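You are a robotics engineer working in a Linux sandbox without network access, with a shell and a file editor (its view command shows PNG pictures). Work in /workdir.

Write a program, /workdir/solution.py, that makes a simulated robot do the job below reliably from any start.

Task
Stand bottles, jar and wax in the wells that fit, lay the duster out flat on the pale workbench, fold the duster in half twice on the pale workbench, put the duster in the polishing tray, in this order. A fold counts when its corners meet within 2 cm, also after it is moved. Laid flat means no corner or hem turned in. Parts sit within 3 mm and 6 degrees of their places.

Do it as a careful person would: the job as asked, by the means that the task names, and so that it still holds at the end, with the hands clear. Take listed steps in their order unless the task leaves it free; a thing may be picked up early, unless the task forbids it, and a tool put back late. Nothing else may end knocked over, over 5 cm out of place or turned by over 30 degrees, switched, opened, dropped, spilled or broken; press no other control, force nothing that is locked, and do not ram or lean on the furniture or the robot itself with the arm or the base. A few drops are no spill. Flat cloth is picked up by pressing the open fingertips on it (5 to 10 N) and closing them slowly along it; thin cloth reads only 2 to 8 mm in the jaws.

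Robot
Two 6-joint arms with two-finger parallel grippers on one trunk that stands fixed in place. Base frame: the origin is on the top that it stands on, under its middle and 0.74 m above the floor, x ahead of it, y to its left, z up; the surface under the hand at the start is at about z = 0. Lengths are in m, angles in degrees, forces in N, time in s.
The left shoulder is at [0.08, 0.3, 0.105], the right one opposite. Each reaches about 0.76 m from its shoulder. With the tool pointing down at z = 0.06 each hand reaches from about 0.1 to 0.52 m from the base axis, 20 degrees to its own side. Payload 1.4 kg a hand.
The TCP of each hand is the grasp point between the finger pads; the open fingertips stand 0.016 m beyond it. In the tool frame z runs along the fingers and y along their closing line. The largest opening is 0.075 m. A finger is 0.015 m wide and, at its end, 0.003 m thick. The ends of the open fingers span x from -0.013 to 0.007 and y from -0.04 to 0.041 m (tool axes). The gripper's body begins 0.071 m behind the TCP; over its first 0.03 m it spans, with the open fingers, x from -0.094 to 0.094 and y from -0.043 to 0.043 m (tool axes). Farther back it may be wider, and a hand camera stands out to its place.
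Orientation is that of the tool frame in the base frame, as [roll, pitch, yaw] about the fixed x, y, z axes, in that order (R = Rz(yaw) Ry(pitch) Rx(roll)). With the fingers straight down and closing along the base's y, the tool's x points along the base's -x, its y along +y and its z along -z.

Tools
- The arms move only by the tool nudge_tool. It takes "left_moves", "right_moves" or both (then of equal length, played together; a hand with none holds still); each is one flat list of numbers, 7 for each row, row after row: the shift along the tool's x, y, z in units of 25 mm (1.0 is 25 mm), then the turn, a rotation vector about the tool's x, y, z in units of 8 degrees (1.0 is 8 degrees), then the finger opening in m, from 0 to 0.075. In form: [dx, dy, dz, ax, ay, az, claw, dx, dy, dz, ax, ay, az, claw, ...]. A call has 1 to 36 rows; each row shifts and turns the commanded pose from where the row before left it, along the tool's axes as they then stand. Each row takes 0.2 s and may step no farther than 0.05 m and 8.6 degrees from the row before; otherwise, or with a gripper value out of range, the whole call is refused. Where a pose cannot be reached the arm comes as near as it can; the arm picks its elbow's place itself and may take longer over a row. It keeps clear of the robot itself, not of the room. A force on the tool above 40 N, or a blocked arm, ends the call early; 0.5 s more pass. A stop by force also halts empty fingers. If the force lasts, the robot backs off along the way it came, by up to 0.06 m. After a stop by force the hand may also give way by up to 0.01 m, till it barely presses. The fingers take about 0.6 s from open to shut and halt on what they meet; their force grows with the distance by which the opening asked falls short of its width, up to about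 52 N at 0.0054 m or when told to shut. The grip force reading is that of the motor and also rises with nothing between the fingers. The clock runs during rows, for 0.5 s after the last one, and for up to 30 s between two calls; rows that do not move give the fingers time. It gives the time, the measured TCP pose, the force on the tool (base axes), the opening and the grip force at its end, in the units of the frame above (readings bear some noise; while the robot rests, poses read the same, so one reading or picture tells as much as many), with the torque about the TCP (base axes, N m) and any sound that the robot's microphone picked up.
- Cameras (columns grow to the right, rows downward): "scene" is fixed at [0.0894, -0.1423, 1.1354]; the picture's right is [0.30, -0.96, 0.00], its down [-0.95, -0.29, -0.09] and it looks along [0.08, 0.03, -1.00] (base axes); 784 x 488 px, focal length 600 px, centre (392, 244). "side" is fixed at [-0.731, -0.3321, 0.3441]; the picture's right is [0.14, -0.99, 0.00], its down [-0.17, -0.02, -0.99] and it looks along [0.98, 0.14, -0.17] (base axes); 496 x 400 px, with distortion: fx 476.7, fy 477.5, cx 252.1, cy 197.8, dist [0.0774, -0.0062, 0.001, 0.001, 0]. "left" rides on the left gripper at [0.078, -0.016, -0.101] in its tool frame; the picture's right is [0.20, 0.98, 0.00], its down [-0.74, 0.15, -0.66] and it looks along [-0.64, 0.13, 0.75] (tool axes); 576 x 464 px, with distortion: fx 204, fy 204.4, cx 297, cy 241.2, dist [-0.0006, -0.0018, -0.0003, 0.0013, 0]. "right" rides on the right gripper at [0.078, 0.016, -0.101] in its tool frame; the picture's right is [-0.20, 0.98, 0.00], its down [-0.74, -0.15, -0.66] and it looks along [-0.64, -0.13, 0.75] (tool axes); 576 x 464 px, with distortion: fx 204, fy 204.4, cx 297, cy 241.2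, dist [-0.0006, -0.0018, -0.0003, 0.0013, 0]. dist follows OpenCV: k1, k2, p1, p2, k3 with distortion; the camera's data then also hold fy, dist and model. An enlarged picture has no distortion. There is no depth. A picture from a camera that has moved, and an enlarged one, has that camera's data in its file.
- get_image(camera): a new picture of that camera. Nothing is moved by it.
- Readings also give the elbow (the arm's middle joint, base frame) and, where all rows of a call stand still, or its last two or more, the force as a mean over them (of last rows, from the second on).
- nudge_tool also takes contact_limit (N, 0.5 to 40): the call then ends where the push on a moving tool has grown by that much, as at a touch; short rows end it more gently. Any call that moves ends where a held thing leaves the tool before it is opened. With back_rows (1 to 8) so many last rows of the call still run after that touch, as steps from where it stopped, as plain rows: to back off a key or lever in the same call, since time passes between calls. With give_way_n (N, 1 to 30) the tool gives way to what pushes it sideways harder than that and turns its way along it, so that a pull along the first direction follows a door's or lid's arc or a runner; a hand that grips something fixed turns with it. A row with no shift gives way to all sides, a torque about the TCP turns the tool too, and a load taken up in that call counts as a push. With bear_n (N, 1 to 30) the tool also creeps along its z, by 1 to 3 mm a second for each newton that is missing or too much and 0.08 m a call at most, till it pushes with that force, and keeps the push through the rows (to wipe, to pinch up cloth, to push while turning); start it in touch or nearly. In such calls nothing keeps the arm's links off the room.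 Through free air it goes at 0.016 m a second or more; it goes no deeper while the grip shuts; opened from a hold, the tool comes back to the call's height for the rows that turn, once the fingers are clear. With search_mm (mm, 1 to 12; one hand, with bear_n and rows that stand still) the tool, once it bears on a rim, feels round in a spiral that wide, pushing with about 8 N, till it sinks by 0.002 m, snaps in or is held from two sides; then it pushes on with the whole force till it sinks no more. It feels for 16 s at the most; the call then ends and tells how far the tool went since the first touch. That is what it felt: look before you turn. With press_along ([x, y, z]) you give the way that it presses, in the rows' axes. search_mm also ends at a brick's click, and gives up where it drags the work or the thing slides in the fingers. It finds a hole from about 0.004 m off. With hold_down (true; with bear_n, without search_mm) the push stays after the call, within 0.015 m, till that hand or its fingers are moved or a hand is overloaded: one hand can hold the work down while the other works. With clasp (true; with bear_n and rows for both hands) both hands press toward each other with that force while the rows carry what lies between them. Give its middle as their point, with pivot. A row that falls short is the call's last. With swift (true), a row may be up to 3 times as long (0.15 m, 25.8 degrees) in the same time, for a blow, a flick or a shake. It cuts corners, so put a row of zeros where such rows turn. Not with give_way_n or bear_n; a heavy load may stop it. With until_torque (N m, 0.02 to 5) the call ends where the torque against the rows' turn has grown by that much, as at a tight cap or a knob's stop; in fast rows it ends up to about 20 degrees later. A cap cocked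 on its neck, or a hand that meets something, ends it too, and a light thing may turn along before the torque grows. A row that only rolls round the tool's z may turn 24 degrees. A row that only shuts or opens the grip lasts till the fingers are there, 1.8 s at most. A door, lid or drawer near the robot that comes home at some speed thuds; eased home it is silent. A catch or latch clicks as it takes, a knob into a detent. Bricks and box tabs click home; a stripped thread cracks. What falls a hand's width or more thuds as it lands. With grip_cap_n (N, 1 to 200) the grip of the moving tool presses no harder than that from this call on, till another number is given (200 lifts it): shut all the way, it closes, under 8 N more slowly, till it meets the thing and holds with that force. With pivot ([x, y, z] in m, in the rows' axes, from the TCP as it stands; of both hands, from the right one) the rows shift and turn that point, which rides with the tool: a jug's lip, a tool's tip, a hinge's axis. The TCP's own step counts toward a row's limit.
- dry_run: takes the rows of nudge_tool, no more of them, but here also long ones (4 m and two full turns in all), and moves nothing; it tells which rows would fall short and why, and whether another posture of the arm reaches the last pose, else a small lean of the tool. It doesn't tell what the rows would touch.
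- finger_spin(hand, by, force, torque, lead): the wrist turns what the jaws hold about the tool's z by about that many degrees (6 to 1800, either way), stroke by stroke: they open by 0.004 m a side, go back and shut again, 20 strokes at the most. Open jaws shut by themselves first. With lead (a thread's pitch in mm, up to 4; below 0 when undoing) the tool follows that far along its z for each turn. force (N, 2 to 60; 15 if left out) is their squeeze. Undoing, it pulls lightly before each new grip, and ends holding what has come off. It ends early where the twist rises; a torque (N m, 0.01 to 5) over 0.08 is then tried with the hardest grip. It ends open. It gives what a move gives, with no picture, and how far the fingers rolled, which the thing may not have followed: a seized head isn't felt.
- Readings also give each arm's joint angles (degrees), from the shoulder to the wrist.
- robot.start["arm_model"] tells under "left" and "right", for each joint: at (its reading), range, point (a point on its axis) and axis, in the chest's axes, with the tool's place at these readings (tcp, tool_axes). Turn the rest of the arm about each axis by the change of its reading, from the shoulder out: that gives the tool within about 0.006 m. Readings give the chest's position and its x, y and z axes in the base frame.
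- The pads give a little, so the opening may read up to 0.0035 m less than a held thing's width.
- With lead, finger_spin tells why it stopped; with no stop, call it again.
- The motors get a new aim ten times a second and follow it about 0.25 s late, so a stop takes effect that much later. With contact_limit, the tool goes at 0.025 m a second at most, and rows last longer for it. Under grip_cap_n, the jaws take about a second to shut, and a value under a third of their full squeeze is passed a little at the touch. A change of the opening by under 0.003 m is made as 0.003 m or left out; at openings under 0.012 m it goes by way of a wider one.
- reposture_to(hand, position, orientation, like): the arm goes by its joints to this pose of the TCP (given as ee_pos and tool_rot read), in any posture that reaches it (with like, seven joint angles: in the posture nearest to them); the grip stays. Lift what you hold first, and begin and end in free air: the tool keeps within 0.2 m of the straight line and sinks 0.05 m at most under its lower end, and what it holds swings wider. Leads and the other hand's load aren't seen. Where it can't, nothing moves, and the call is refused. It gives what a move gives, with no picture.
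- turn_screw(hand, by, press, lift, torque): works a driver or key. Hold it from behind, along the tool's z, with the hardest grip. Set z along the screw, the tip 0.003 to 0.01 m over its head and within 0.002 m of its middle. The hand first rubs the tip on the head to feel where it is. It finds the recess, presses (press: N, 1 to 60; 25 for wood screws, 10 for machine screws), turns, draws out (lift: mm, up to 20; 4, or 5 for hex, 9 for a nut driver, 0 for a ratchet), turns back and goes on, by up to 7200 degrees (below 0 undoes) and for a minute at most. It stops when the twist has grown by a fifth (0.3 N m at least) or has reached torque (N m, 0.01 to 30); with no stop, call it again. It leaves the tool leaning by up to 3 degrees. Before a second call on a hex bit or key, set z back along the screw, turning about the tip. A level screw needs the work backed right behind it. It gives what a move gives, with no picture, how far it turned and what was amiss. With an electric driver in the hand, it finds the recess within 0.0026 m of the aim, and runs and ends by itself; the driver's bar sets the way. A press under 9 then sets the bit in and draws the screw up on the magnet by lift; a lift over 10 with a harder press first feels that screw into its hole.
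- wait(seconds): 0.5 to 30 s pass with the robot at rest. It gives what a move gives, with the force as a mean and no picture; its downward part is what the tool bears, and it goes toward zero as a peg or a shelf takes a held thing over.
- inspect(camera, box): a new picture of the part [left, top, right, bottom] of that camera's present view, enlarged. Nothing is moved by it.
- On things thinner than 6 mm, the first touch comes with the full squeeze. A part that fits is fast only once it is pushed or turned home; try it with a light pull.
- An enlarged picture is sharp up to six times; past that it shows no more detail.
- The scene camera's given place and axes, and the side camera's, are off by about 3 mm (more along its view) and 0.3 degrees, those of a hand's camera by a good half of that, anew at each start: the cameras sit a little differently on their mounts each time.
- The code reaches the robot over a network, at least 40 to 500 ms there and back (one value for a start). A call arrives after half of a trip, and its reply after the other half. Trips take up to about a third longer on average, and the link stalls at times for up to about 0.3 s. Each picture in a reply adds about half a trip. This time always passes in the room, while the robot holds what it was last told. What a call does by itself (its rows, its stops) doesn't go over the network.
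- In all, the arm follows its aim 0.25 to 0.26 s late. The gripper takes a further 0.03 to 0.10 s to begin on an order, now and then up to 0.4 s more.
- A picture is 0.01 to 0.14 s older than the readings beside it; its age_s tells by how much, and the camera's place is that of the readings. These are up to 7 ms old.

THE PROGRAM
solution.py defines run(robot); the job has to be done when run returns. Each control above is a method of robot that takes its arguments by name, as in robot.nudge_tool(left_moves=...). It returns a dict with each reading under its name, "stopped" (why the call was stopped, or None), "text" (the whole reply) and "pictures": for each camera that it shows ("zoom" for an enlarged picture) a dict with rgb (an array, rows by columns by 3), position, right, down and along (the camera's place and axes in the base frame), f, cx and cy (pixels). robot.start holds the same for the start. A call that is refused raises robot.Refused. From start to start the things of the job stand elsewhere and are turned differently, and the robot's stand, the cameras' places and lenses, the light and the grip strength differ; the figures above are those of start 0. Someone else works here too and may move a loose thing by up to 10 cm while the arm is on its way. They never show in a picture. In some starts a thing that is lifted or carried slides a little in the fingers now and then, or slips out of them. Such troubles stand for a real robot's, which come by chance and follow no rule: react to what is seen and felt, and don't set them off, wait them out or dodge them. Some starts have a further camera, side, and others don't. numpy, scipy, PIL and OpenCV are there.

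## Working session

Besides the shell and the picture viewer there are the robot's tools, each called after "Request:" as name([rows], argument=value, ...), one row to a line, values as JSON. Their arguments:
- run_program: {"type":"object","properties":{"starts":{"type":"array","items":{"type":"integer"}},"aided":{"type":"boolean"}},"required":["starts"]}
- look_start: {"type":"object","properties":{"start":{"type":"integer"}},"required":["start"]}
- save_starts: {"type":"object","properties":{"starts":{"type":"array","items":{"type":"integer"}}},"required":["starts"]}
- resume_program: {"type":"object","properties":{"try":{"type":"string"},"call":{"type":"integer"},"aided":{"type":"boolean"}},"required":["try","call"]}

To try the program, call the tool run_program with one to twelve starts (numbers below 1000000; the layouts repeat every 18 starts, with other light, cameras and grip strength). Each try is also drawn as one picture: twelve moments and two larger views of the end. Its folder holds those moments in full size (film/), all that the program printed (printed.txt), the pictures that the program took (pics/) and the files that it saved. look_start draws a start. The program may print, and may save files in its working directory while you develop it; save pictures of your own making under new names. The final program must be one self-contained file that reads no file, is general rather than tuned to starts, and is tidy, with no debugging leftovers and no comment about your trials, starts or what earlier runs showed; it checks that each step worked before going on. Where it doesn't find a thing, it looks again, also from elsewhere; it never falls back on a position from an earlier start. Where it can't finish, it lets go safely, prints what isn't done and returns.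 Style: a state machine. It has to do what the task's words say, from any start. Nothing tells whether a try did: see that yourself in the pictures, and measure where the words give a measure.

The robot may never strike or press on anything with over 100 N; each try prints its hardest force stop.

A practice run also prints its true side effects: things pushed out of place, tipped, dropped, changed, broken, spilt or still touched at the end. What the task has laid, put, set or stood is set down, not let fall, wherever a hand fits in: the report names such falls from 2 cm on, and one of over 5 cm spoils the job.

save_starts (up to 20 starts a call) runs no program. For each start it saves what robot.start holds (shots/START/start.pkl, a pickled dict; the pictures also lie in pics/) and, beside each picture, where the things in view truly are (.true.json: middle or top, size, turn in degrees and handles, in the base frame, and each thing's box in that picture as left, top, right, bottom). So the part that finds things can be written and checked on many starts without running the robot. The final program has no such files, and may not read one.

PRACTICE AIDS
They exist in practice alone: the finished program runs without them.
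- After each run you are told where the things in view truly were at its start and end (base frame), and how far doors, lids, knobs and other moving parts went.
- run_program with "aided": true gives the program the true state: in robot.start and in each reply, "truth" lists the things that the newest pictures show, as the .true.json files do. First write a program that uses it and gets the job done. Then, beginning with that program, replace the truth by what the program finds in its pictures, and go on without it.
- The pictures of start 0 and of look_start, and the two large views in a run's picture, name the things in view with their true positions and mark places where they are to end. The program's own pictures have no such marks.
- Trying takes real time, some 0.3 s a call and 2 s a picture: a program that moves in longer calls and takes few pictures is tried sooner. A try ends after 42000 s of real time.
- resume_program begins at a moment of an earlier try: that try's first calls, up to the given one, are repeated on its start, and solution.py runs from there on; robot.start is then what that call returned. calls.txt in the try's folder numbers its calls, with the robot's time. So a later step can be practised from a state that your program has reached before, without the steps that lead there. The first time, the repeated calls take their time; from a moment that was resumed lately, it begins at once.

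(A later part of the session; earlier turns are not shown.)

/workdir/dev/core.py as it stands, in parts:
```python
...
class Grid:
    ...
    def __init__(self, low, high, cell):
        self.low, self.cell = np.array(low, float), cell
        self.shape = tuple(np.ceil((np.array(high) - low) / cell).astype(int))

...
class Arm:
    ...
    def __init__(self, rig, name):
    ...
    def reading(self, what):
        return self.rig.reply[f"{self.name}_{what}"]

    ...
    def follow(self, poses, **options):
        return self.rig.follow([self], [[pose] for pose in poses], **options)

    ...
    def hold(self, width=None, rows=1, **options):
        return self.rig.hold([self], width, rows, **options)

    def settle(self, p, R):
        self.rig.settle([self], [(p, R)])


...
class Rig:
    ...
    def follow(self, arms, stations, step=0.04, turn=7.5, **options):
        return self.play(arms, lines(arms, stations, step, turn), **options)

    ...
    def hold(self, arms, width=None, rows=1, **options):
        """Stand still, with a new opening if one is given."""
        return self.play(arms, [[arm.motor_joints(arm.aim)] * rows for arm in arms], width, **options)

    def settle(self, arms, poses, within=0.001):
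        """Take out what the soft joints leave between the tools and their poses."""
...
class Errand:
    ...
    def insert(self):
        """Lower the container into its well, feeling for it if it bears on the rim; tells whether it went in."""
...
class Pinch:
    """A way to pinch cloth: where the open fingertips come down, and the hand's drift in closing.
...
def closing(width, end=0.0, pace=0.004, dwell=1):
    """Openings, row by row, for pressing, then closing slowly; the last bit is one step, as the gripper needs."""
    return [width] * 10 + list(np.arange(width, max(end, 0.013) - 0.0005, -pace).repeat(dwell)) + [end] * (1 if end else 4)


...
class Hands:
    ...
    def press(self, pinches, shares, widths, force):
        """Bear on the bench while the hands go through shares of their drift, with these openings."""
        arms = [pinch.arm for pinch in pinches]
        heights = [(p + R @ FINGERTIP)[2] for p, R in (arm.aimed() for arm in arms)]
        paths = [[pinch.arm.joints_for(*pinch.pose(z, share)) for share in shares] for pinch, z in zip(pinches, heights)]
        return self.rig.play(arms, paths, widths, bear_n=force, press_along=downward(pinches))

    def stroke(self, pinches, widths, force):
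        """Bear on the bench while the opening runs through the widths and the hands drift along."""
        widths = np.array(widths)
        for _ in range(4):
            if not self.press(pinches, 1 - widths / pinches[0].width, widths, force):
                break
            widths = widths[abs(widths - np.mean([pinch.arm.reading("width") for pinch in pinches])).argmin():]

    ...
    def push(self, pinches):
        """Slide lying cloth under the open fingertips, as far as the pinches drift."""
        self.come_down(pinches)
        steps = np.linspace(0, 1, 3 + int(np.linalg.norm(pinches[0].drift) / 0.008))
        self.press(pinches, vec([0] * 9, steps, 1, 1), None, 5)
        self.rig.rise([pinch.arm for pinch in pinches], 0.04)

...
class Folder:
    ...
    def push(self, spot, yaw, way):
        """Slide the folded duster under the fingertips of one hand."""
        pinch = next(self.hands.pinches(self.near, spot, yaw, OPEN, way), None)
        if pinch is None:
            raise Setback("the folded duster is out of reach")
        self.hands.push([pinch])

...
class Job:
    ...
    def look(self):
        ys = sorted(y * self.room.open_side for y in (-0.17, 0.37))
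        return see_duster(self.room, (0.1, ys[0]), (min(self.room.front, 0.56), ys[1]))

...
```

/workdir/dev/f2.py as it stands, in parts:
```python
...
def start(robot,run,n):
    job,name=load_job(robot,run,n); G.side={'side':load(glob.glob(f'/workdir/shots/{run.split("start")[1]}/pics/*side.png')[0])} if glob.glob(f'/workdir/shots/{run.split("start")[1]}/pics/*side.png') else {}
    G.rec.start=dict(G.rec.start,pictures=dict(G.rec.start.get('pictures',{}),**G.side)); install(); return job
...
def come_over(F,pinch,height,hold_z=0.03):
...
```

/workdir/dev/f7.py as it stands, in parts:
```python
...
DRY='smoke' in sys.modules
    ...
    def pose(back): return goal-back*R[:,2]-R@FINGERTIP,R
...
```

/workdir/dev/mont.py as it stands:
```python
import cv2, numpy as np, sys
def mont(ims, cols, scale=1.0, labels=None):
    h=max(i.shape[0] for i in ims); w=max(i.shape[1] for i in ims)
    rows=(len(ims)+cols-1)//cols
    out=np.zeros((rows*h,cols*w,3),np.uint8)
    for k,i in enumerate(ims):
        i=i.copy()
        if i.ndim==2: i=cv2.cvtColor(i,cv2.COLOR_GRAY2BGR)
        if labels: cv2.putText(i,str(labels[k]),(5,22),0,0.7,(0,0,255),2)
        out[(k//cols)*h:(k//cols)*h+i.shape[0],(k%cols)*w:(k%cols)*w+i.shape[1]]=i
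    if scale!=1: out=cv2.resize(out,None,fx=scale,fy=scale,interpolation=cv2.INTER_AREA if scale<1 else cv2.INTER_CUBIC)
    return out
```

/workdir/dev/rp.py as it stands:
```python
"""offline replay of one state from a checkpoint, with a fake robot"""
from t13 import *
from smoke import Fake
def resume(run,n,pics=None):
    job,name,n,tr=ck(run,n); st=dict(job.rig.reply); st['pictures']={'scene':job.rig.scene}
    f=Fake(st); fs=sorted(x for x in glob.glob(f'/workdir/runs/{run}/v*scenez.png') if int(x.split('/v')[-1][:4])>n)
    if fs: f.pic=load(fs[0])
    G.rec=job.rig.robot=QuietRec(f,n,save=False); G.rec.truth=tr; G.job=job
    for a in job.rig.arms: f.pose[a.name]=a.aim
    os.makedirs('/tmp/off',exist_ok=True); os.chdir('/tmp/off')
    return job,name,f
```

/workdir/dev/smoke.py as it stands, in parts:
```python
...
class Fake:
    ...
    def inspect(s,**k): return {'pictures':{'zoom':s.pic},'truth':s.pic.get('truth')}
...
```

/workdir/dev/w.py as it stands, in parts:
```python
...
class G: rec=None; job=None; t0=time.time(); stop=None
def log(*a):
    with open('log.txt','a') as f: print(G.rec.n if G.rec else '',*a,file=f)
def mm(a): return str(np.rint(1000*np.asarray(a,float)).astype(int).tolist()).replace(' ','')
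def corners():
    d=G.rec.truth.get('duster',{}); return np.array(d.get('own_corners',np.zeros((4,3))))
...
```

```bash
cd /workdir; cut -c1-230 runs/108_start9/log.txt; ls runs/108_start9 runs/106_start9 | tr '\n' ' '; cat dev/mv.py; cat /tmp/k2.py; cat dev/f8.py
```

```text
330 == fold_again t=629 wall 4 cpu 1
333 see [[374,205,1],[373,-152,1],[374,-155,4],[374,199,6]] 0.51 top 0.006 share 0.50 [177,354,175,354] stray 3 whole 1 [357, 360, 7, 4, 351, 354]
333 push [('[291,25]', '[-9,152]', -90, 0)]
341 == fold_again t=653 wall 55 cpu 1
343 see [[366,349,1],[365,-4,1],[366,-6,5],[366,344,6]] 0.53 top 0.006 share 0.49 [176,351,176,351] stray 4 whole 1 [353, 355, 7, 4, 348, 350]
353   tunnel [335,-8] h 17 outer [370,-3] [[365,349,1],[366,-4,1],[353,-7,3],[366,344,6]]
360     in [0.0749, 0.0406] [334,23,20] [[365,349,1],[365,-3,1],[351,2,4],[366,344,6]]
365     shut [0.0749, 0.0016] [336,12,23] [[365,349,1],[365,-4,1],[360,4,21],[366,344,6]]
377   hem [0.0016, 0.0016] ['[206,28,10]', '[337,12,21]'] [[359,345,1],[357,-12,1],[358,2,17],[359,339,6]] [357, 343, 7, 21, 351, 337]
379   raised [0.0016, 0.0016] ['[206,-171,147]', '[338,-179,164]'] [[348,91,1],[217,-161,32],[362,-175,170],[348,85,5]] [285, 315, 7, 200, 280, 308]
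380   trailing [350,91] 3.6 expected [370,70] [[348,91,1],[217,-161,32],[362,-175,170],[348,85,5]]
382   arc [0.0016, 0.0016] ['[194,-49,98]', '[326,-43,118]'] [[348,91,1],[205,-109,8],[352,-41,122],[348,85,5]] [245, 179, 7, 198, 241, 171]
384   low [0.0016, 0.0016] ['[190,29,23]', '[320,36,41]'] [[348,91,1],[204,-82,15],[345,44,43],[348,85,5]] [225, 63, 7, 191, 220, 55]
386   laid [0.0016, 0.0016] ['[189,51,8]', '[319,72,14]'] [[348,91,1],[201,-61,8],[344,81,11],[348,85,2]] [211, 14, 6, 201, 207, 10]
388   released [0.0192, 0.0186] ['[185,110,51]', '[314,131,55]'] [[348,91,1],[201,-61,8],[348,85,5],[348,85,2]] [211, 7, 6, 207, 207, 3]
388 == bring_tray t=734 wall 320 cpu 9
392 see [[348,91,1],[201,-61,8],[348,85,5],[348,85,2]] 0.26 top 0.029 share 0.25 [173,177,180,174] stray 8 whole 1 [211, 7, 6, 207, 207, 3]
392 push [('[268,-2]', '[46,101]', 0, 0)]
399 limit bring_tray
399 end
runs/106_start9: calls.txt film film.png log.txt o0333.png o0341.png o0376.png o0433.png pics printed.txt solution.py v0333_scenez.json v0333_scenez.png v0341_scenez.json v0341_scenez.png v0347_sidez.json v0347_sidez.png v0349_sidez.json v0349_sidez.png v0356_rightz.json v0356_rightz.png v0361_rightz.json v0361_rightz.png v0366_rightz.json v0366_rightz.png v0369_rightz.json v0369_rightz.png v0370_sidez.json v0370_sidez.png v0376_scenez.json v0376_scenez.png v0384_sidez.json v0384_sidez.png v0386_sidez.json v0386_sidez.png v0392_rightz.json v0392_rightz.png v0397_rightz.json v0397_rightz.png v0402_rightz.json v0402_rightz.png v0405_rightz.json v0405_rightz.png v0406_sidez.json v0406_sidez.png v0420_sidez.json v0420_sidez.png v0421_scenez.json v0421_scenez.png v0423_sidez.json v0423_sidez.png v0425_sidez.json v0425_sidez.png v0427_sidez.json v0427_sidez.png v0429_sidez.json v0429_sidez.png v0433_scenez.json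 v0433_scenez.png z0418.png  runs/108_start9: calls.txt ck0330.pkl ck0341.pkl ck0388.pkl film film.png log.txt o0333.png o0343.png o0392.png pics printed.txt solution.py v0333_scenez.json v0333_scenez.png v0343_scenez.json v0343_scenez.png v0353_rightz.json v0353_rightz.png v0360_rightz.json v0360_rightz.png v0365_rightz.json v0365_rightz.png v0366_sidez.json v0366_sidez.png v0377_sidez.json v0377_sidez.png v0379_sidez.json v0379_sidez.png v0380_scenez.json v0380_scenez.png v0382_sidez.json v0382_sidez.png v0384_sidez.json v0384_sidez.png v0386_sidez.json v0386_sidez.png v0388_sidez.json v0388_sidez.png v0392_scenez.json v0392_scenez.png import sys,glob,os; sys.path.insert(0,'/workdir/dev')
from mont import *
run=sys.argv[1]; pat=sys.argv[2] if len(sys.argv)>2 else 'v*'; cols=int(sys.argv[3]) if len(sys.argv)>3 else 3; sc=float(sys.argv[4]) if len(sys.argv)>4 else 0.6
fs=[]
for r in sorted(glob.glob(f'/workdir/runs/{run}')):
  for p in pat.split(','): fs+=sorted(glob.glob(f'{r}/{p}.png')+glob.glob(f'{r}/{p}.jpg'))
a=int(sys.argv[5]) if len(sys.argv)>5 else 0; b=int(sys.argv[6]) if len(sys.argv)>6 else 40
print(len(fs)); fs=fs[a:b]
cv2.imwrite('/workdir/view/m.png',mont([cv2.imread(f) for f in fs],cols,sc,[(f.split('/')[3].split('start')[1]+':' if '*' in run else '')+os.path.basename(f)[:-4] for f in fs]))
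from rp import *
job,name,f=resume('085_start9',330); F=job.folder; arm=F.far
for run,n,c in((106,356,(0.366,-0.065)),(106,392,(0.367,-0.086)),(107,357,(0.367,-0.004)),(107,388,(0.377,0.0))):
    J=json.load(open(f'/workdir/runs/{run}_start9/v0{n}_rightz.json')); cam=load(f'/workdir/runs/{run}_start9/v0{n}_rightz.png')
    job.rig.reply=J['r']; cam=arm.true_camera(cam,arm.motor_joints())
    e=End.__new__(End); e.outer=vec(c); e.along=vec(1,0); r=e.tunnel(cam); print(mm(r[0]),mm(r[1]))
from f7 import *
def spat(F,low,w,tilt):
    R=upright(0)@rot_x(-tilt*F.side); down=R[:,1]*-np.sign(R[2,1]); return low-down*w/2-R@FINGERTIP,R
def eye(F,arm,tag):
    arm.hold(); c=G.rec.inspect(camera=arm.name,box=[180,110,420,290]); log('   ',tag,float(arm.reading('width')),mm(arm.tip()),mm(corners()))
def near_end(F):
    C=corners(); return C[np.argsort(C[:,1]*F.side)[:2]]
def tunnel(F,corner,end,inset=0.008,along=0.014):
    arm=F.far; p=Pinch(arm,corner+vec(-inset-OPEN/2,along*F.side),90*F.side,0,OPEN,(-OPEN/2,0))
    F.come_over(p,0.017); arm.follow([p.pose(0.0065)],step=0.008); F.hands.stroke([p],closing(OPEN,end,0.005),8)
    shot(F,'stroked',corner,(0.05,0.06),(0,0.04)); F.rig.rise([arm],0.05); shot(F,'left',corner,(0.05,0.06),(0,0.04))
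def scoop(F,corner0,tilt=52,w=0.04,depth=0.016):
    arm=F.far; c=near_end(F); c=c[c[:,2].argmin()] if not DRY else vec(corner0,0); g=corner0[0]-c[0]; x=c[0]-0.044+g/2; y=c[1]; s=F.side; log('scoop',mm([x,y]),'gather',mm(g))
    at=lambda dy,z,w=w: spat(F,vec(x,y+dy*s,z),w,tilt)
    log('   slack',[(int(slack(q)),mm(F.room.clearance(arm,q,w,touching=True))) for q in(arm.joints_for(*at(dy,0.003)) for dy in(-0.02,depth))])
    F.room.travel(arm,arm.joints_for(*at(-0.02,0.045)),w); arm.follow([at(-0.02,0.012)],step=0.015); arm.settle(*at(-0.02,0.012)); eye(F,arm,'before')
    arm.follow([at(-0.015,0.003)],step=0.008); arm.settle(*at(-0.015,0.002)); arm.follow([at(depth,0.002)],step=0.006); eye(F,arm,'in')
    ws=vec(np.arange(w-0.005,0.0125,-0.005),0,0,0); F.rig.play([arm],[[arm.joints_for(*at(depth,0.002+0.3*(w-k),k)) for k in ws]],ws)
    arm.hold(rows=2,grip_cap_n=40); arm.hold(grip_cap_n=200); eye(F,arm,'shut')
    arm.follow([at(depth,0.05,0)],step=0.015); eye(F,arm,'up'); shot(F,'up',vec(x,y),(0.05,0.06),(0,0.07))
    ok=near_end(F)[:,2].min()>0.008 or DRY
    arm.follow([at(depth-0.005,0.018,0)],step=0.015)
    if not ok:
        arm.follow([at(depth,0.004,0)]); arm.follow([at(-0.025,0.004,0.03)],step=0.01,width=0.03); F.rig.rise([arm],0.05)
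    arm.holding=ok; return ok
def corner_hem(F,closed,inward,depth=0.032):
    g=f3.EdgeGrip(F.near,closed,inward,depth,[(depth+0.009,-0.002),(0.028,-0.002),(0.013,0.001)]); g.yaw=0
    f3.scoop(F,g,8,'M1',False); return g
def flip(F,span,ell=0.16):
    H,arms,s=F.hands,F.rig.arms,F.side; x=(F.near.tip()[0]+F.far.tip()[0])/2; y0=F.far.tip()[1]*s
    def course(st,rolls):
        return grant(F.room,[[Wish(arm,vec(x+(span/2 if arm is F.far else -span/2),s*y,z),upright(0)@rot_x(s*roll[arm is F.far]),w,(2,6,4) if arm is F.far else ROLLING) for arm in arms] for (y,z,w),roll in zip(st,rolls)])
    c=course([(y0-0.005,0.04,0),(y0-0.04,0.1,0),(-0.15,0.15,0),(-0.175,0.165,0)],[(10,-50),(20,-35),(30,-20),(40,-10)]); log('   poses',[[ang(p[1]) for p in k] for k in c])
    H.run(arms,lines(arms,c+c[-1:]*2,0.015,7.5)); shot(F,'raised',vec(x,-0.05*s),(0.1,0.17),(0,0.2),True)
    ye=np.sort(corners()[:,1]*s)[2:].mean() if not DRY else 0.06; yf=ye-0.178; log('ye',mm(ye))
    arc=[(yf+ell*r*np.sin(np.radians(f)),ell*r*np.cos(np.radians(f))+0.004,0) for f,r in((0,0.95),(30,0.92),(55,0.92),(78,0.96),(87,1))]
    y=yf+ell; c=course(arc+[(y+0.012,0.018,0.03),(y+0.04,0.022,0.03),(y+0.055,0.06,0.03)],[(45,0)]*8); log('   poses',[[ang(p[1]) for p in k] for k in c[::2]])
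    H.run(arms,lines(arms,c[:2],0.015,7.5)); shot(F,'arc',vec(x,-0.03*s),(0.1,0.14),(0,0.18))
    H.run(arms,lines(arms,c[2:4],0.015,7.5)); shot(F,'low',vec(x,-0.03*s),(0.1,0.14),(0,0.08))
    H.run(arms,lines(arms,c[4:5],0.015,7.5)); F.release(c[5:],0.03)
def fold2(F,job):
    s=F.side
    for end in(0.045,0.038,0.03):
        o=job.look(); C=Sheet(o).corners; two=C[np.argsort(C[:,1]*s)[:2]]+[0,0.09*DRY]; closed,loose=two[np.argsort(two[:,0])]
        tunnel(F,loose,end)
        if scoop(F,loose): break
    else: return
    g=corner_hem(F,closed+[0.011,0],vec(0,s))
    if F.near.reading('width')>0.001: flip(F,0.178-0.044-0.011+0.002)
```

```bash
cd /workdir; cat dev/mont.py; python3 - <<'E'
import sys; sys.path.insert(0,'/workdir/dev')
from mont import *
fs=['108_start9/v0353_rightz','108_start9/v0360_rightz','108_start9/v0365_rightz','106_start9/v0356_rightz','106_start9/v0392_rightz','106_start9/v0405_rightz']
cv2.imwrite('/workdir/view/m.png',mont([cv2.imread('/workdir/runs/'+f+'.png') for f in fs],3,0.9,fs))
E
```

```text
import cv2, numpy as np, sys
def mont(ims, cols, scale=1.0, labels=None):
    h=max(i.shape[0] for i in ims); w=max(i.shape[1] for i in ims)
    rows=(len(ims)+cols-1)//cols
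    out=np.zeros((rows*h,cols*w,3),np.uint8)
    for k,i in enumerate(ims):
        i=i.copy()
        if i.ndim==2: i=cv2.cvtColor(i,cv2.COLOR_GRAY2BGR)
        if labels: cv2.putText(i,str(labels[k]),(5,22),0,0.7,(0,0,255),2)
        out[(k//cols)*h:(k//cols)*h+i.shape[0],(k%cols)*w:(k%cols)*w+i.shape[1]]=i
    if scale!=1: out=cv2.resize(out,None,fx=scale,fy=scale,interpolation=cv2.INTER_AREA if scale<1 else cv2.INTER_CUBIC)
    return out
```

View /workdir/view/m.png

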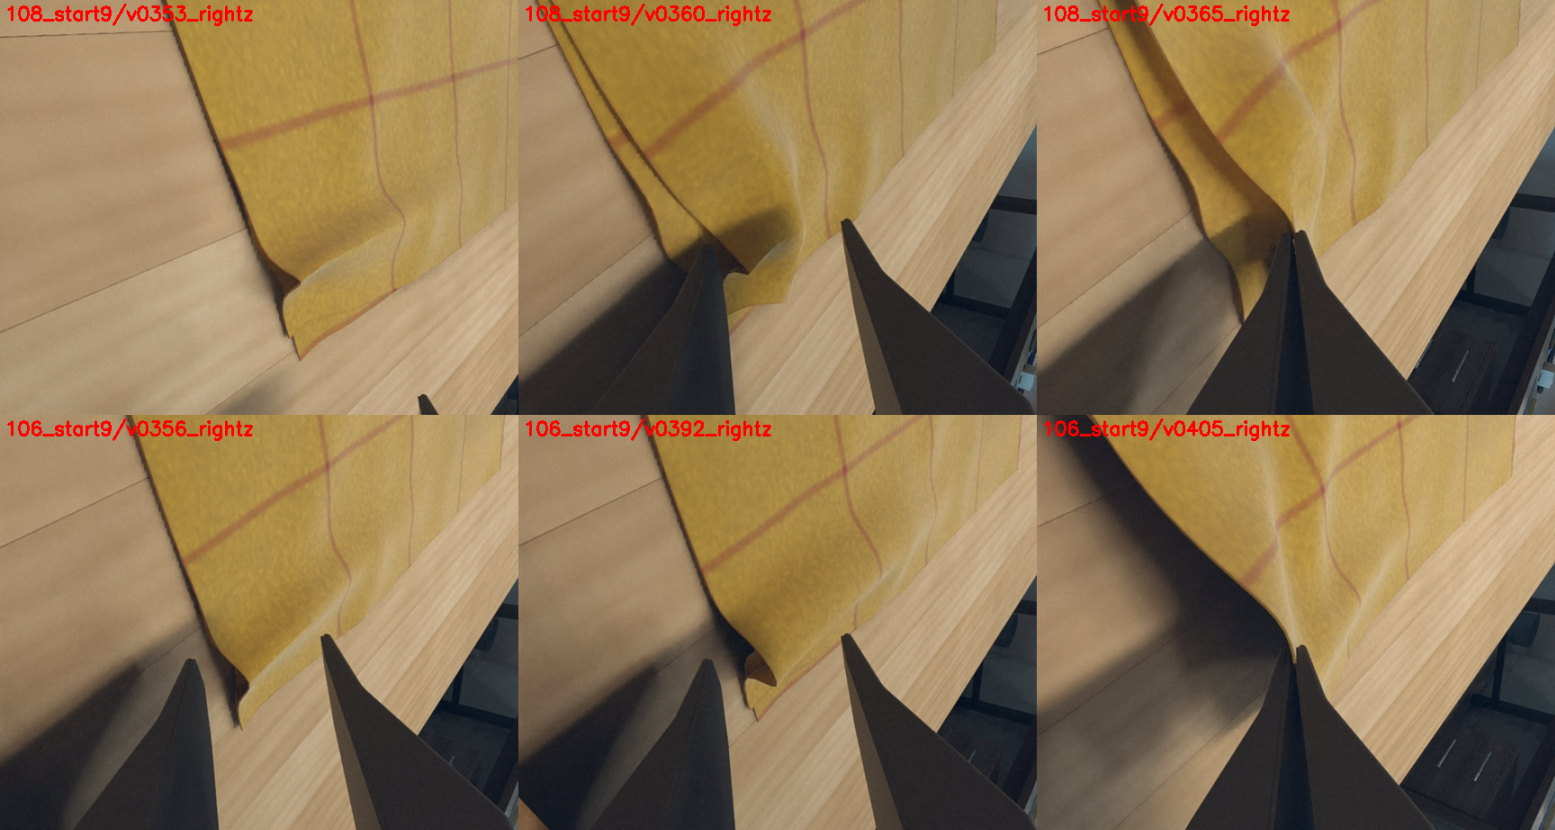

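```bash
cd /workdir; cat dev/f3.py | head -70; cat dev/dry.py dev/rp.py; cat /tmp/k.py; grep -n "def shot" -A6 dev/*.py | head -20
```

```text
from f2 import *
def epose(place,inward,yaw,depth,w,h,z):
    """inner fingertip depth inside the edge at height z; outer fingertip h higher, w away"""
    a=np.degrees(np.arcsin(np.clip(h/max(w,0.013),-.6,.6)))
    R=rot(np.cross(vec(inward,0),UP)*-a)@upright(yaw); out=R@upright(yaw).T@vec(-inward,0)
    return vec(place+depth*inward,z)+out*w/2-R@FINGERTIP,R
def zoom(F,arm,tag):
    c=G.rec.r.inspect(camera=arm.name,box=[215,135,385,265]); G.rec.n+=1; im=c['pictures']['zoom']['rgb'][...,::-1].copy(); im=cv2.resize(im,(340,260),interpolation=cv2.INTER_AREA)
    cv2.putText(im,tag+' %.1f'%(1000*arm.reading('width')),(3,14),0,0.45,(255,255,255),1); cv2.imwrite(f'z{G.rec.n:04d}.png',im)
def edge_grip(F,arm,place,inward,depth,profile,force,tag,pics=True,travel=True):
    """profile: [(w,h)] knots; rows 3 mm apart"""
    yaw=min((heading(inward)+s for s in(90,-90)),key=lambda y:abs(wrap(y-arm.bearing(place)))); w0,h0=profile[0]
    P=lambda w,h,z:epose(place,inward,yaw,depth,w,h,z)
    if arm.tip()[2]>0.1: F.room.travel(arm,arm.joints_for(*P(w0,h0,0.05)),w0)
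    arm.follow([P(w0,h0,0.024)],step=0.02,width=w0); arm.settle(*P(w0,h0,0.024)); arm.follow([P(w0,h0,0.01)],step=0.008)
    down=(P(w0,h0,0)[1].T@-UP).tolist()
    def press(rows):
        p,R=arm.aimed(); z=p[2]-P(*press.last,0)[0][2]; press.last=rows[-1]
        for _ in range(3):
            if not F.rig.play([arm],[[arm.joints_for(*P(w,h,z)) for w,h in rows]],[w for w,h in rows],bear_n=force,press_along=down): break
            rows=rows[abs(np.array(rows)[:,0]-arm.reading('width')).argmin():]
    press.last=profile[0]; ws=np.arange(w0,0.0129,-0.0031); hs=np.interp(-ws,[-k[0] for k in profile],[k[1] for k in profile])
    press([profile[0]]*9+[r for r in zip(ws,hs) for _ in range(2)])
    if pics: zoom(F,arm,tag)
    press([(0,hs[-1])]*4); arm.hold(rows=2,grip_cap_n=40)
    arm.follow([P(0,0,0.035)],step=0.01,grip_cap_n=200); zoom(F,arm,tag); log(tag,mm(place),arm.reading('width'))
    return P
def drop(arm,P,w):
    arm.follow([P(0,0,0.008)],step=0.01); arm.hold(w,2); arm.follow([P(0,0,0.035)],step=0.015)
class EdgeGrip:
    def __init__(s,arm,place,inward,depth,profile,lean=0):
        s.arm,s.place,s.inward,s.depth,s.profile=arm,place,inward,depth,profile
        s.yaw=min((heading(inward)+k for k in(90,-90)),key=lambda y:abs(wrap(y-arm.bearing(place)))); s.width=profile[0][0]; s.end=place+depth*inward; s.lean=lean
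    def pose(s,w,z,h=None):
        if h is None: h=np.interp(-w,[-k[0] for k in s.profile],[k[1] for k in s.profile])
        a=np.degrees(np.arcsin(h/max(w,0.013))); T=rot(np.cross(vec(s.inward,0),UP)*-a)
        R=T@upright(s.yaw)@rot_y(s.lean)
        return vec(s.end,z+max(0,-h-0.003))+T@vec(-s.inward,0)*w/2-R@FINGERTIP,R
def scoop(F,g,force,tag,pics=True):
    arm,w0=g.arm,g.width
    if arm.tip()[2]>0.1 or dist(arm.tip()[:2],g.end)>0.06:
        other=F.rig.other(arm); p,R=g.pose(w0,0); at=(p+R@FINGERTIP)[:2]; nb=[Wish(other,other.tip(),other.aimed()[1],give=FIXED)] if other.holding else []
        way=[c[0] for c in grant(F.room,[[Wish(arm,vec(at+[0,arm.side*y],z),R,w0,FREE),*nb] for y,z in([(0,0.05),(0.03,0.07),(0.08,0.09)] if nb else [(0,0.065)])])][::-1]
        F.room.travel(arm,arm.joints_for(*way[0]),w0); arm.follow(way[1:]+[g.pose(w0,0.02)],step=0.015)
    else: arm.follow([g.pose(w0,0.02)],step=0.02,width=w0)
    arm.settle(*g.pose(w0,0.02)); arm.follow([g.pose(w0,0.009)],step=0.008)
    down=(g.pose(w0,0)[1].T@-UP).tolist(); last=[w0]
    def press(ws):
        z=arm.aimed()[0][2]-g.pose(last[0],0)[0][2]; last[0]=ws[-1]
        r=F.rig.play([arm],[[arm.joints_for(*g.pose(w,z)) for w in ws]],ws,bear_n=force,press_along=down)
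        if r: log('   stopped',r)
    ws=np.arange(w0,0.0129,-0.0031)
    press([w0]*9+list(np.repeat(ws,2)))
    if pics: zoom(F,arm,tag)
    press([0]*4); arm.hold(rows=2,grip_cap_n=40)
    arm.follow([g.pose(0,0.022,0)],step=0.01,grip_cap_n=200); zoom(F,arm,tag); log(tag,mm(g.place),arm.reading('width'),mm(corners())); arm.holding=True; arm.attitude=(g.yaw,0)
def side_by_side(F,grips,stations,give=(3,4,14)):
    x=[g.end[0] for g in grips]; mid=np.mean(x); span=dist(grips[0].end,grips[1].end)+0.003
    return grant(F.room,[[Wish(g.arm,vec(mid+np.sign(g.end[0]-mid)*span/2,F.side*y,z),upright(90*np.sign(g.yaw)),w,give) for g in grips] for y,z,w in stations])
def fold2(F,o,prof_m,prof_c,depth_m=0.032,depth_c=0.03,bias=0.0,pk=peek):
    closed,loose=Sheet(o).ends(vec(1,0)); v=unit(loose-closed); off=vec(0,bias*F.side); arms=F.rig.arms
    M=o.edge_from(o.on_check_line(loose-0.01*v,-v)+off,-v); C=o.edge_from(o.on_check_line(closed+0.01*v,v)+off,v); log('M,C',mm(M),mm(C),'mid',mm(loose),mm(closed))
    gm,gc=EdgeGrip(F.near,M,-v,depth_m,prof_m),EdgeGrip(F.far,C,v,depth_c,prof_c); grips=[gm,gc][::F.side]
    y=(M[1]+C[1])/2*F.side; L=0.178
    lift=[(y,z,0) for z in(0.04,0.08,0.13,0.19)]
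    out=[(0.1,0.19,0),(0.18,0.19,0),(0.265,0.188,0)]
    lay=[(0.26,0.172,0),(0.17,0.14,0),(0.11,0.095,0),(0.06,0.045,0),(0.025,0.012,0)]
    leave=[(0.025,0.012,0.025),(0.025,0.02,0.025),(0.025,0.035,0.025),(0.025,0.07,0.025)]
    course=side_by_side(F,grips,lift+out+lay+leave,(3,4,14))
    scoop(F,gm,8,'M'); step_aside(F,gm,gc); scoop(F,gc,8,'C'); x=(M[0]+C[0])/2
"""run solution.py against the fake robot from a checkpoint"""
from rp import *
import f2,runpy
def start(robot,run,n):
    job,name,f=resume(run,n); G.side={'side':job.rig.scene}; G.rec.start['pictures']={'scene':job.rig.scene}; install(); return job
f2.start=start
if os.path.exists('/tmp/off/log.txt'): os.remove('/tmp/off/log.txt')
t=time.time(); runpy.run_path('/workdir/solution.py')['run'](None); print('%.0f s cpu, %d rows'%(time.time()-t,G.rec.r.rows))
"""offline replay of one state from a checkpoint, with a fake robot"""
from t13 import *
from smoke import Fake
def resume(run,n,pics=None):
    job,name,n,tr=ck(run,n); st=dict(job.rig.reply); st['pictures']={'scene':job.rig.scene}
    f=Fake(st); fs=sorted(x for x in glob.glob(f'/workdir/runs/{run}/v*scenez.png') if int(x.split('/v')[-1][:4])>n)
    if fs: f.pic=load(fs[0])
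    G.rec=job.rig.robot=QuietRec(f,n,save=False); G.rec.truth=tr; G.job=job
    for a in job.rig.arms: f.pose[a.name]=a.aim
    os.makedirs('/tmp/off',exist_ok=True); os.chdir('/tmp/off')
    return job,name,f
from rp import *
import f2
job,name,f=resume('085_start9',330); F=job.folder; F.__init__(job.hands); G.rec.start['pictures']={'scene':job.rig.scene}; install()
if os.path.exists('/tmp/off/log.txt'): os.remove('/tmp/off/log.txt')
f.pic=carried(f.pic,np.eye(3),vec(-0.005,0.153,0))
End.tunnel=lambda e,cam:(e.outer-0.026*e.along,0.012)
import core; core.hand_picture=lambda rig,arm: f.pic
t=time.time()
try: F.fold_strip(job.look())
finally: print(time.time()-t); os.system('cut -c1-100 /tmp/off/log.txt')
dev/f7.py:2:def shot(F,tag,at,size=(0.1,0.12),z=(0,0.3),scene=False):
dev/f7.py-3-    rig=F.rig; pts=np.array([vec(at[:2]+np.array([a,b])*size,h) for a in(-1,1) for b in(-1,1) for h in z])
dev/f7.py-4-    if 'side' in G.side: rig.close_up('side',G.side['side'],pts)
dev/f7.py-5-    if scene or 'side' not in G.side: rig.close_up('scene',rig.scene,pts)
dev/f7.py-6-    log(' ',tag,[float(a.reading('width')) for a in rig.arms],[mm(a.tip()) for a in rig.arms],mm(corners()),gaps())
dev/f7.py-7-import f3
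dev/f7.py-8-DRY='smoke' in sys.modules
```

```bash
cd /workdir; ls runs | grep -E "^07[6-9]|^09[5-6]|^10[3-5]"; cut -c1-220 runs/077*/log.txt 2>/dev/null | head -40; tail -30 runs/077*/printed.txt | cut -c1-200; cut -c1-220 runs/096*/log.txt | head -40
```

```text
076_start9
077_start9
078_start9
079_start9
095_start9
096_start9
103_start9
104_start9
105_start9
988 1 [[499,-13,1],[243,238,1],[244,239,7],[495,-7,1]] 0.52 0.50 
Av22 yaw -44 lean 0
   0.031 -0.08 [[0, 0, -1], [0, -1, 0]]
   0.0154 0.13 [[-1, -1, 0], [-2, -2, 0]]
   0.0074 0.16 [[-9, -5, 3], [-10, -6, 2]]
   0.0022 -0.04 [[-14, -12, 34], [-15, -13, 30]]
   0.0352 -0.02 [[-1, 1, 0], [-6, 0, 5]]
Bu34 yaw 45 lean 15
   0.0429 0.12 [[1, 0, 0], [2, -1, 0]]
   0.0154 -0.15 [[3, -3, 0], [6, -6, 0]]
   0.0006 -0.02 [[0, 0, 0], [1, 2, 0]]
   !1030 stopped in row 1 (right hand): the held thing left the tool; the commanded pose is now the measured one
   0.0006 -0.01 [[4, -1, 0], [6, 1, 0]]
   0.0346 0.01 [[13, -6, 0], [15, -4, 0]]
1040 2 [[507,-4,1],[247,236,1],[246,236,9],[505,3,1]] 0.52 0.49 
M2u26 yaw 45 lean 0
   0.0346 0.13 [[0, 0, 0], [0, 0, 0]]
   !1049 stopped in row 6 (right hand): the held thing left the tool; the commanded pose is now the measured one
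   0.0134 -0.18 [[4, -4, 0], [3, -11, 1]]
   0.0019 -0.06 [[5, -12, 0], [4, -21, 1]]
   0.0019 0.01 [[5, -15, 0], [0, -29, 1]]
   0.0349 0.06 [[5, -15, 0], [1, -28, 1]]
M1v28 yaw 135 lean 0
   0.0378 -0.29 [[0, 0, 0], [0, 0, 0]]
   0.016 -0.09 [[0, 0, 0], [1, -1, 0]]
   0.0 -0.12 [[4, 1, 0], [6, 1, -1]]
   !1083 stopped in row 1 (right hand): the held thing left the tool; the commanded pose is now the measured one
   0.0 0.03 [[4, 2, 0], [6, 2, -1]]
   0.0349 0.06 [[-8, -3, 0], [-6, -3, -1]]
1092 3 [[512,-15,1],[242,218,1],[245,217,3],[505,-21,2]] 0.5 0.48 
333 see [[374,205,1],[373,-152,1],[374,-155,4],[374,199,6]] 0.51 top 0.006 share 0.50 [176,356,176,354] stray 4 whole 1 [357, 360, 7, 4, 351, 354]
333 M,C [379,23] [204,25] mid [379,26] [204,25]
333     [24,40,0] ['yaw -89 roll   1 lean   4', 'yaw  89 roll -16 lean  11']
333     [24,80,0] ['yaw -89 roll  11 lean   4', 'yaw  83 roll -25 lean  12']
333     [24,130,0] ['yaw -88 roll  25 lean   5', 'yaw  89 roll -44 lean   2']
333     [24,190,0] ['yaw -88 roll  16 lean  10', 'yaw  88 roll -40 lean  17']
333     [100,190,0] ['yaw -86 roll  11 lean  12', 'yaw  76 roll -37 lean  34']
333     [180,190,0] ['yaw -88 roll  10 lean  16', 'yaw  70 roll -32 lean  47']
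333     [265,188,0] ['yaw -87 roll  14 lean  11', 'yaw  75 roll -13 lean  57']
333     [260,172,0] ['yaw -87 roll  14 lean  11', 'yaw  76 roll -13 lean  56']
333     [170,140,0] ['yaw -88 roll   7 lean   8', 'yaw  79 roll -16 lean  44']
333     [110,95,0] ['yaw -89 roll   3 lean   6', 'yaw  82 roll -16 lean  35']
333     [60,45,0] ['yaw -89 roll   1 lean   4', 'yaw  85 roll -14 lean  23']
333     [25,12,0] ['yaw -89 roll   0 lean   3', 'yaw  88 roll -10 lean  15']
345 C [204,25] 0.0016 [[371,205,1],[372,-153,1],[373,-155,4],[371,199,5]]
345    aside yaw-269 roll -43 lean   8
358 M [379,23] 0.0016 [[372,202,1],[374,-142,1],[379,-138,2],[375,182,5]]
360   hang [0.0016, 0.0016] ['[350,24,181]', '[231,24,192]'] [[213,85,1],[230,-33,1],[367,-22,34],[343,57,22]] [119, 190, 134, 141, 145, 83]
362   out [0.0016, 0.0016] ['[350,264,178]', '[234,263,192]'] [[204,267,1],[256,214,1],[373,226,28],[325,310,22]] [74, 175, 130, 120, 120, 96]
364   touch [0.0016, 0.0016] ['[350,170,131]', '[233,171,143]'] [[203,291,1],[241,191,1],[372,185,1],[336,255,1]] [106, 199, 137, 131, 114, 78]
366   laid [0.0016, 0.0016] ['[348,25,4]', '[234,27,16]'] [[234,241,1],[210,133,1],[360,167,1],[348,190,1]] [110, 146, 124, 153, 149, 25]
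367   laid [0.0016, 0.0016] ['[348,25,4]', '[234,27,16]'] [[234,241,1],[210,133,1],[360,167,1],[348,190,2]] [110, 146, 124, 153, 149, 25]
369   released [0.0294, 0.0301] ['[349,-21,59]', '[231,-20,71]'] [[234,241,1],[210,133,1],[360,167,1],[348,190,2]] [110, 146, 124, 153, 149, 25]
370   released [0.0294, 0.0301] ['[349,-21,59]', '[231,-20,71]'] [[234,241,1],[210,133,1],[360,167,1],[348,190,2]] [110, 146, 124, 153, 149, 25]
373 see [[234,241,1],[210,133,1],[360,167,1],[348,190,2]] 0.3 top 0.037 share 0.28 [164,167,266,237] stray 85 whole 1 [110, 146, 124, 153, 149, 25]
```

```bash
cd /workdir; cat > dev/f9.py <<'E'
from f7 import *
def loose_pair(F):
    C=corners(); two=C[np.argsort(C[:,1]*F.side)[:2]]; return two[np.argsort(two[:,2])]
def eye(F,arm,tag):
    G.rec.inspect(camera=arm.name,box=[200,130,400,280]); log('   ',tag,float(arm.reading('width')),mm(arm.tip()),mm(G.pair(corners())))
def hem_trial(F,off,depth,step,force,inset=0.008,gap=0.009,pics=True):
    arm,s=F.far,F.side; C=corners(); idx=np.argsort(C[:,1]*s)[:2]; idx=idx[np.argsort(C[idx,2])] if not hasattr(G,'idx') else G.idx; G.idx=idx; G.pair=lambda C:C[idx]
    two=C[idx]; c=vec(two[:,0].min(),(two[:,1]*s).min()*s)+off; w=depth+gap; inward=vec(0,s)
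    p=Pinch(arm,c-[inset,0]+(depth-w/2)*inward,0,0,w,inward*w/2,step)
    log('hem',mm([depth,step,inset]),force,mm(two))
    if arm.tip()[2]>0.1: F.come_over(p,0.02)
    else: arm.follow([p.pose(0.02)],step=0.015,width=w); arm.settle(*p.pose(0.02))
    arm.follow([p.pose(0.009)],step=0.008)
    ws=np.array(closing(w,pace=0.0031,dwell=2))
    F.hands.stroke([p],ws[:-4],force)
    if pics: eye(F,arm,'13')
    p0=p.width
    F.hands.press([p],np.ones(4),np.zeros(4),force); arm.hold(rows=2,grip_cap_n=40)
    arm.follow([p.pose(0.04,1)],step=0.01,grip_cap_n=200); eye(F,arm,'up')
    arm.follow([p.pose(0.009,1)],step=0.012)
    arm.follow([(p.pose(0.009,1)[0]-vec(inward*0.012,0),p.pose(0,1)[1]),(p.pose(0.016,1)[0]-vec(inward*0.04,0),p.pose(0,1)[1])],step=0.01,width=0.02)
    arm.follow([(p.pose(0.03,1)[0]-vec(inward*0.04,0),p.pose(0,1)[1])],step=0.02); eye(F,arm,'off')
E
cat > solution.py <<'E'
import sys; sys.path.insert(0,'/workdir/dev')
import f2,os
from f9 import *
def run(robot):
    job=f2.start(robot,'085_start9',330); job.folder.__init__(job.hands); F=job.folder
    o=job.look(); F.push(o.middle,-90*F.side,vec(STRIP_END-0.005,0)-End(o,F.side).outer)
    o=job.look(); two=loose_pair(F); off=End(o,F.side).outer-vec(two[:,0].max(),two[:,1].min()); off=off*[1,1] if not DRY else 0*off; log('off',mm(off))
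    n=int(os.path.basename(os.getcwd())[:3]) if not DRY else 0
    V=[[(.032,.002,8),(.032,.003,8),(.032,.004,8),(.024,.002,8),(.024,.003,8),(.032,.003,14)],[(.048,.003,8),(.048,.002,8),(.016,.003,8),(.040,.003,8),(.024,.004,12),(.032,.001,12)]][n%2]
    for v in V:
        try: hem_trial(F,off,*v)
        except Setback as e: log('XX',e)
E
dev/py dev/dry.py 2>&1 | tail -5; cut -c1-150 /tmp/off/log.txt | head -20
```

```text
1 s cpu, 410 rows
333 see [[374,205,1],[373,-152,1],[374,-155,4],[374,199,6]] 0.51 top 0.006 share 0.50 [353,176,356,176] stray 5 whole 1 [357, 360, 7, 4, 351, 354]
333 push [('[291,25]', '[-14,152]', -90, 0)]
340 see [[374,205,1],[373,-152,1],[374,-155,4],[374,199,6]] 0.51 top 0.006 share 0.50 [353,176,356,176] stray 5 whole 1 [357, 360, 7, 4, 351, 354]
340 off [0,0]
340 hem [32,2,8] 8 [[373,-152,1],[374,-155,4]]
345     13 0.013100000000000014 [365,-130,9] [[373,-152,1],[374,-155,4]]
349     up 0.0019 [365,-123,40] [[373,-152,1],[374,-155,4]]
353     off 0.02 [365,-163,30] [[373,-152,1],[374,-155,4]]
353 hem [32,3,8] 8 [[373,-152,1],[374,-155,4]]
357     13 0.013100000000000014 [365,-130,9] [[373,-152,1],[374,-155,4]]
361     up 0.0019 [365,-123,40] [[373,-152,1],[374,-155,4]]
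365     off 0.02 [365,-163,30] [[373,-152,1],[374,-155,4]]
365 hem [32,4,8] 8 [[373,-152,1],[374,-155,4]]
369     13 0.013100000000000014 [365,-130,9] [[373,-152,1],[374,-155,4]]
373     up 0.0019 [365,-123,40] [[373,-152,1],[374,-155,4]]
377     off 0.02 [365,-163,30] [[373,-152,1],[374,-155,4]]
377 hem [24,2,8] 8 [[373,-152,1],[374,-155,4]]
381     13 0.01440000000000001 [365,-138,9] [[373,-152,1],[374,-155,4]]
385     up 0.0019 [365,-131,40] [[373,-152,1],[374,-155,4]]
389     off 0.02 [365,-171,30] [[373,-152,1],[374,-155,4]]
```

Request:
resume_program(try="085_start9", call=330, aided=true)

```text
start 9: the program ran to its end; ended at 780 s after 102 calls; force stops 0; side effects: none; picture: runs/109_start9/film.png
truly, at the start (base frame, m): polishing tray middle [0.243, -0.012, 0.014], turned 29.0 degrees; shellac bottle middle [0.284, 0.028, 0.054], turned 29.0 degrees; oil bottle middle [0.244, -0.119, 0.046], turned 29.0 degrees; pumice jar middle [0.323, -0.065, 0.034], turned 29.0 degrees; wax stick middle [0.201, -0.029, 0.044], turned 29.0 degrees; duster middle [0.294, 0.571, 0.017], its own corners [[0.241, 0.458, 0.001], [0.215, 0.587, 0.001], [0.411, 0.645, 0.001], [0.406, 0.59, 0.001]], 27% lying open; pale workbench top [0.16, 0.345, 0.0], turned -90.0 degrees; polishing tray top [0.26, -0.043, 0.006], turned 29.0 degrees
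truly, at the end (base frame, m): polishing tray middle [0.279, -0.295, 0.014], turned 90.0 degrees; shellac bottle middle [0.162, -0.38, 0.054], turned 61.0 degrees; oil bottle middle [0.162, -0.325, 0.046], turned 78.0 degrees; pumice jar middle [0.162, -0.265, 0.034], turned 86.0 degrees; wax stick middle [0.162, -0.205, 0.044], turned 97.0 degrees; duster middle [0.296, 0.131, 0.002], its own corners [[0.374, 0.318, 0.001], [0.387, -0.038, 0.001], [0.363, -0.034, 0.002], [0.385, 0.291, 0.002]], 50% lying open; pale workbench top [0.16, 0.345, 0.0], turned -90.0 degrees; polishing tray top [0.315, -0.295, 0.006], turned 90.0 degrees
```

```bash
cd /workdir; cut -c1-160 runs/109_start9/log.txt
```

```text
333 see [[374,205,1],[373,-152,1],[374,-155,4],[374,199,6]] 0.51 top 0.006 share 0.50 [177,354,175,354] stray 3 whole 1 [357, 360, 7, 4, 351, 354]
333 push [('[291,25]', '[-14,152]', -90, 0)]
342 see [[363,350,1],[362,-3,1],[364,-5,5],[363,344,6]] 0.49 top 0.007 share 0.49 [351,176,351,176] stray 4 whole 1 [353, 355, 7, 4, 347, 349]
342 off [3,1]
342 hem [48,3,8] 8 [[362,-3,1],[364,-5,5]]
348    ! stopped in row 32 (right hand): the held thing left the tool; the commanded pose is now the measured one
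349    ! stopped in row 6 (right hand): the held thing left the tool; the commanded pose is now the measured one
351     13 0.0138 [353,27,-2] [[356,17,2],[363,16,10]]
355     up 0.0022 [357,47,31] [[357,44,37],[367,44,37]]
359     off 0.0202 [357,7,22] [[361,4,4],[359,-4,30]]
359 hem [48,2,8] 8 [[361,4,4],[359,-4,30]]
366    ! stopped in row 2 (right hand): the held thing left the tool; the commanded pose is now the measured one
368     13 0.0128 [351,36,-2] [[360,28,17],[358,27,12]]
372     up 0.0026 [353,46,32] [[364,42,49],[360,42,46]]
376     off 0.0205 [354,5,22] [[370,9,4],[354,-5,1]]
376 hem [16,3,8] 8 [[370,9,4],[354,-5,1]]
382     13 0.0118 [347,4,-1] [[373,11,1],[347,-10,0]]
386     up 0.0 [348,15,33] [[376,21,1],[348,-7,1]]
390     off 0.0198 [348,-25,22] [[378,19,1],[345,-10,1]]
390 hem [40,3,8] 8 [[378,19,1],[345,-10,1]]
396     13 0.0141 [337,11,-2] [[376,0,1],[357,-3,8]]
400     up 0.0019 [342,31,32] [[379,8,5],[362,26,41]]
404     off 0.0198 [341,-9,22] [[377,-13,6],[365,-20,19]]
404 hem [24,4,8] 12 [[377,-13,6],[365,-20,19]]
411     13 0.0134 [359,-16,-2] [[379,-23,1],[357,-26,0]]
415     up 0.0019 [360,7,31] [[375,-20,2],[361,5,33]]
419     off 0.0198 [360,-32,20] [[378,-27,1],[359,-26,2]]
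419 hem [32,1,8] 12 [[378,-27,1],[359,-26,2]]
424     13 0.0128 [351,-1,-3] [[374,-9,1],[356,-9,1]]
428     up 0.0019 [355,7,29] [[379,-21,13],[359,5,30]]
432     off 0.0198 [354,-33,19] [[387,-38,1],[363,-34,2]]
```

```bash
cd /workdir; python3 dev/mv.py 109_start9 'v*right*' 6 0.5
```

```text
18
```

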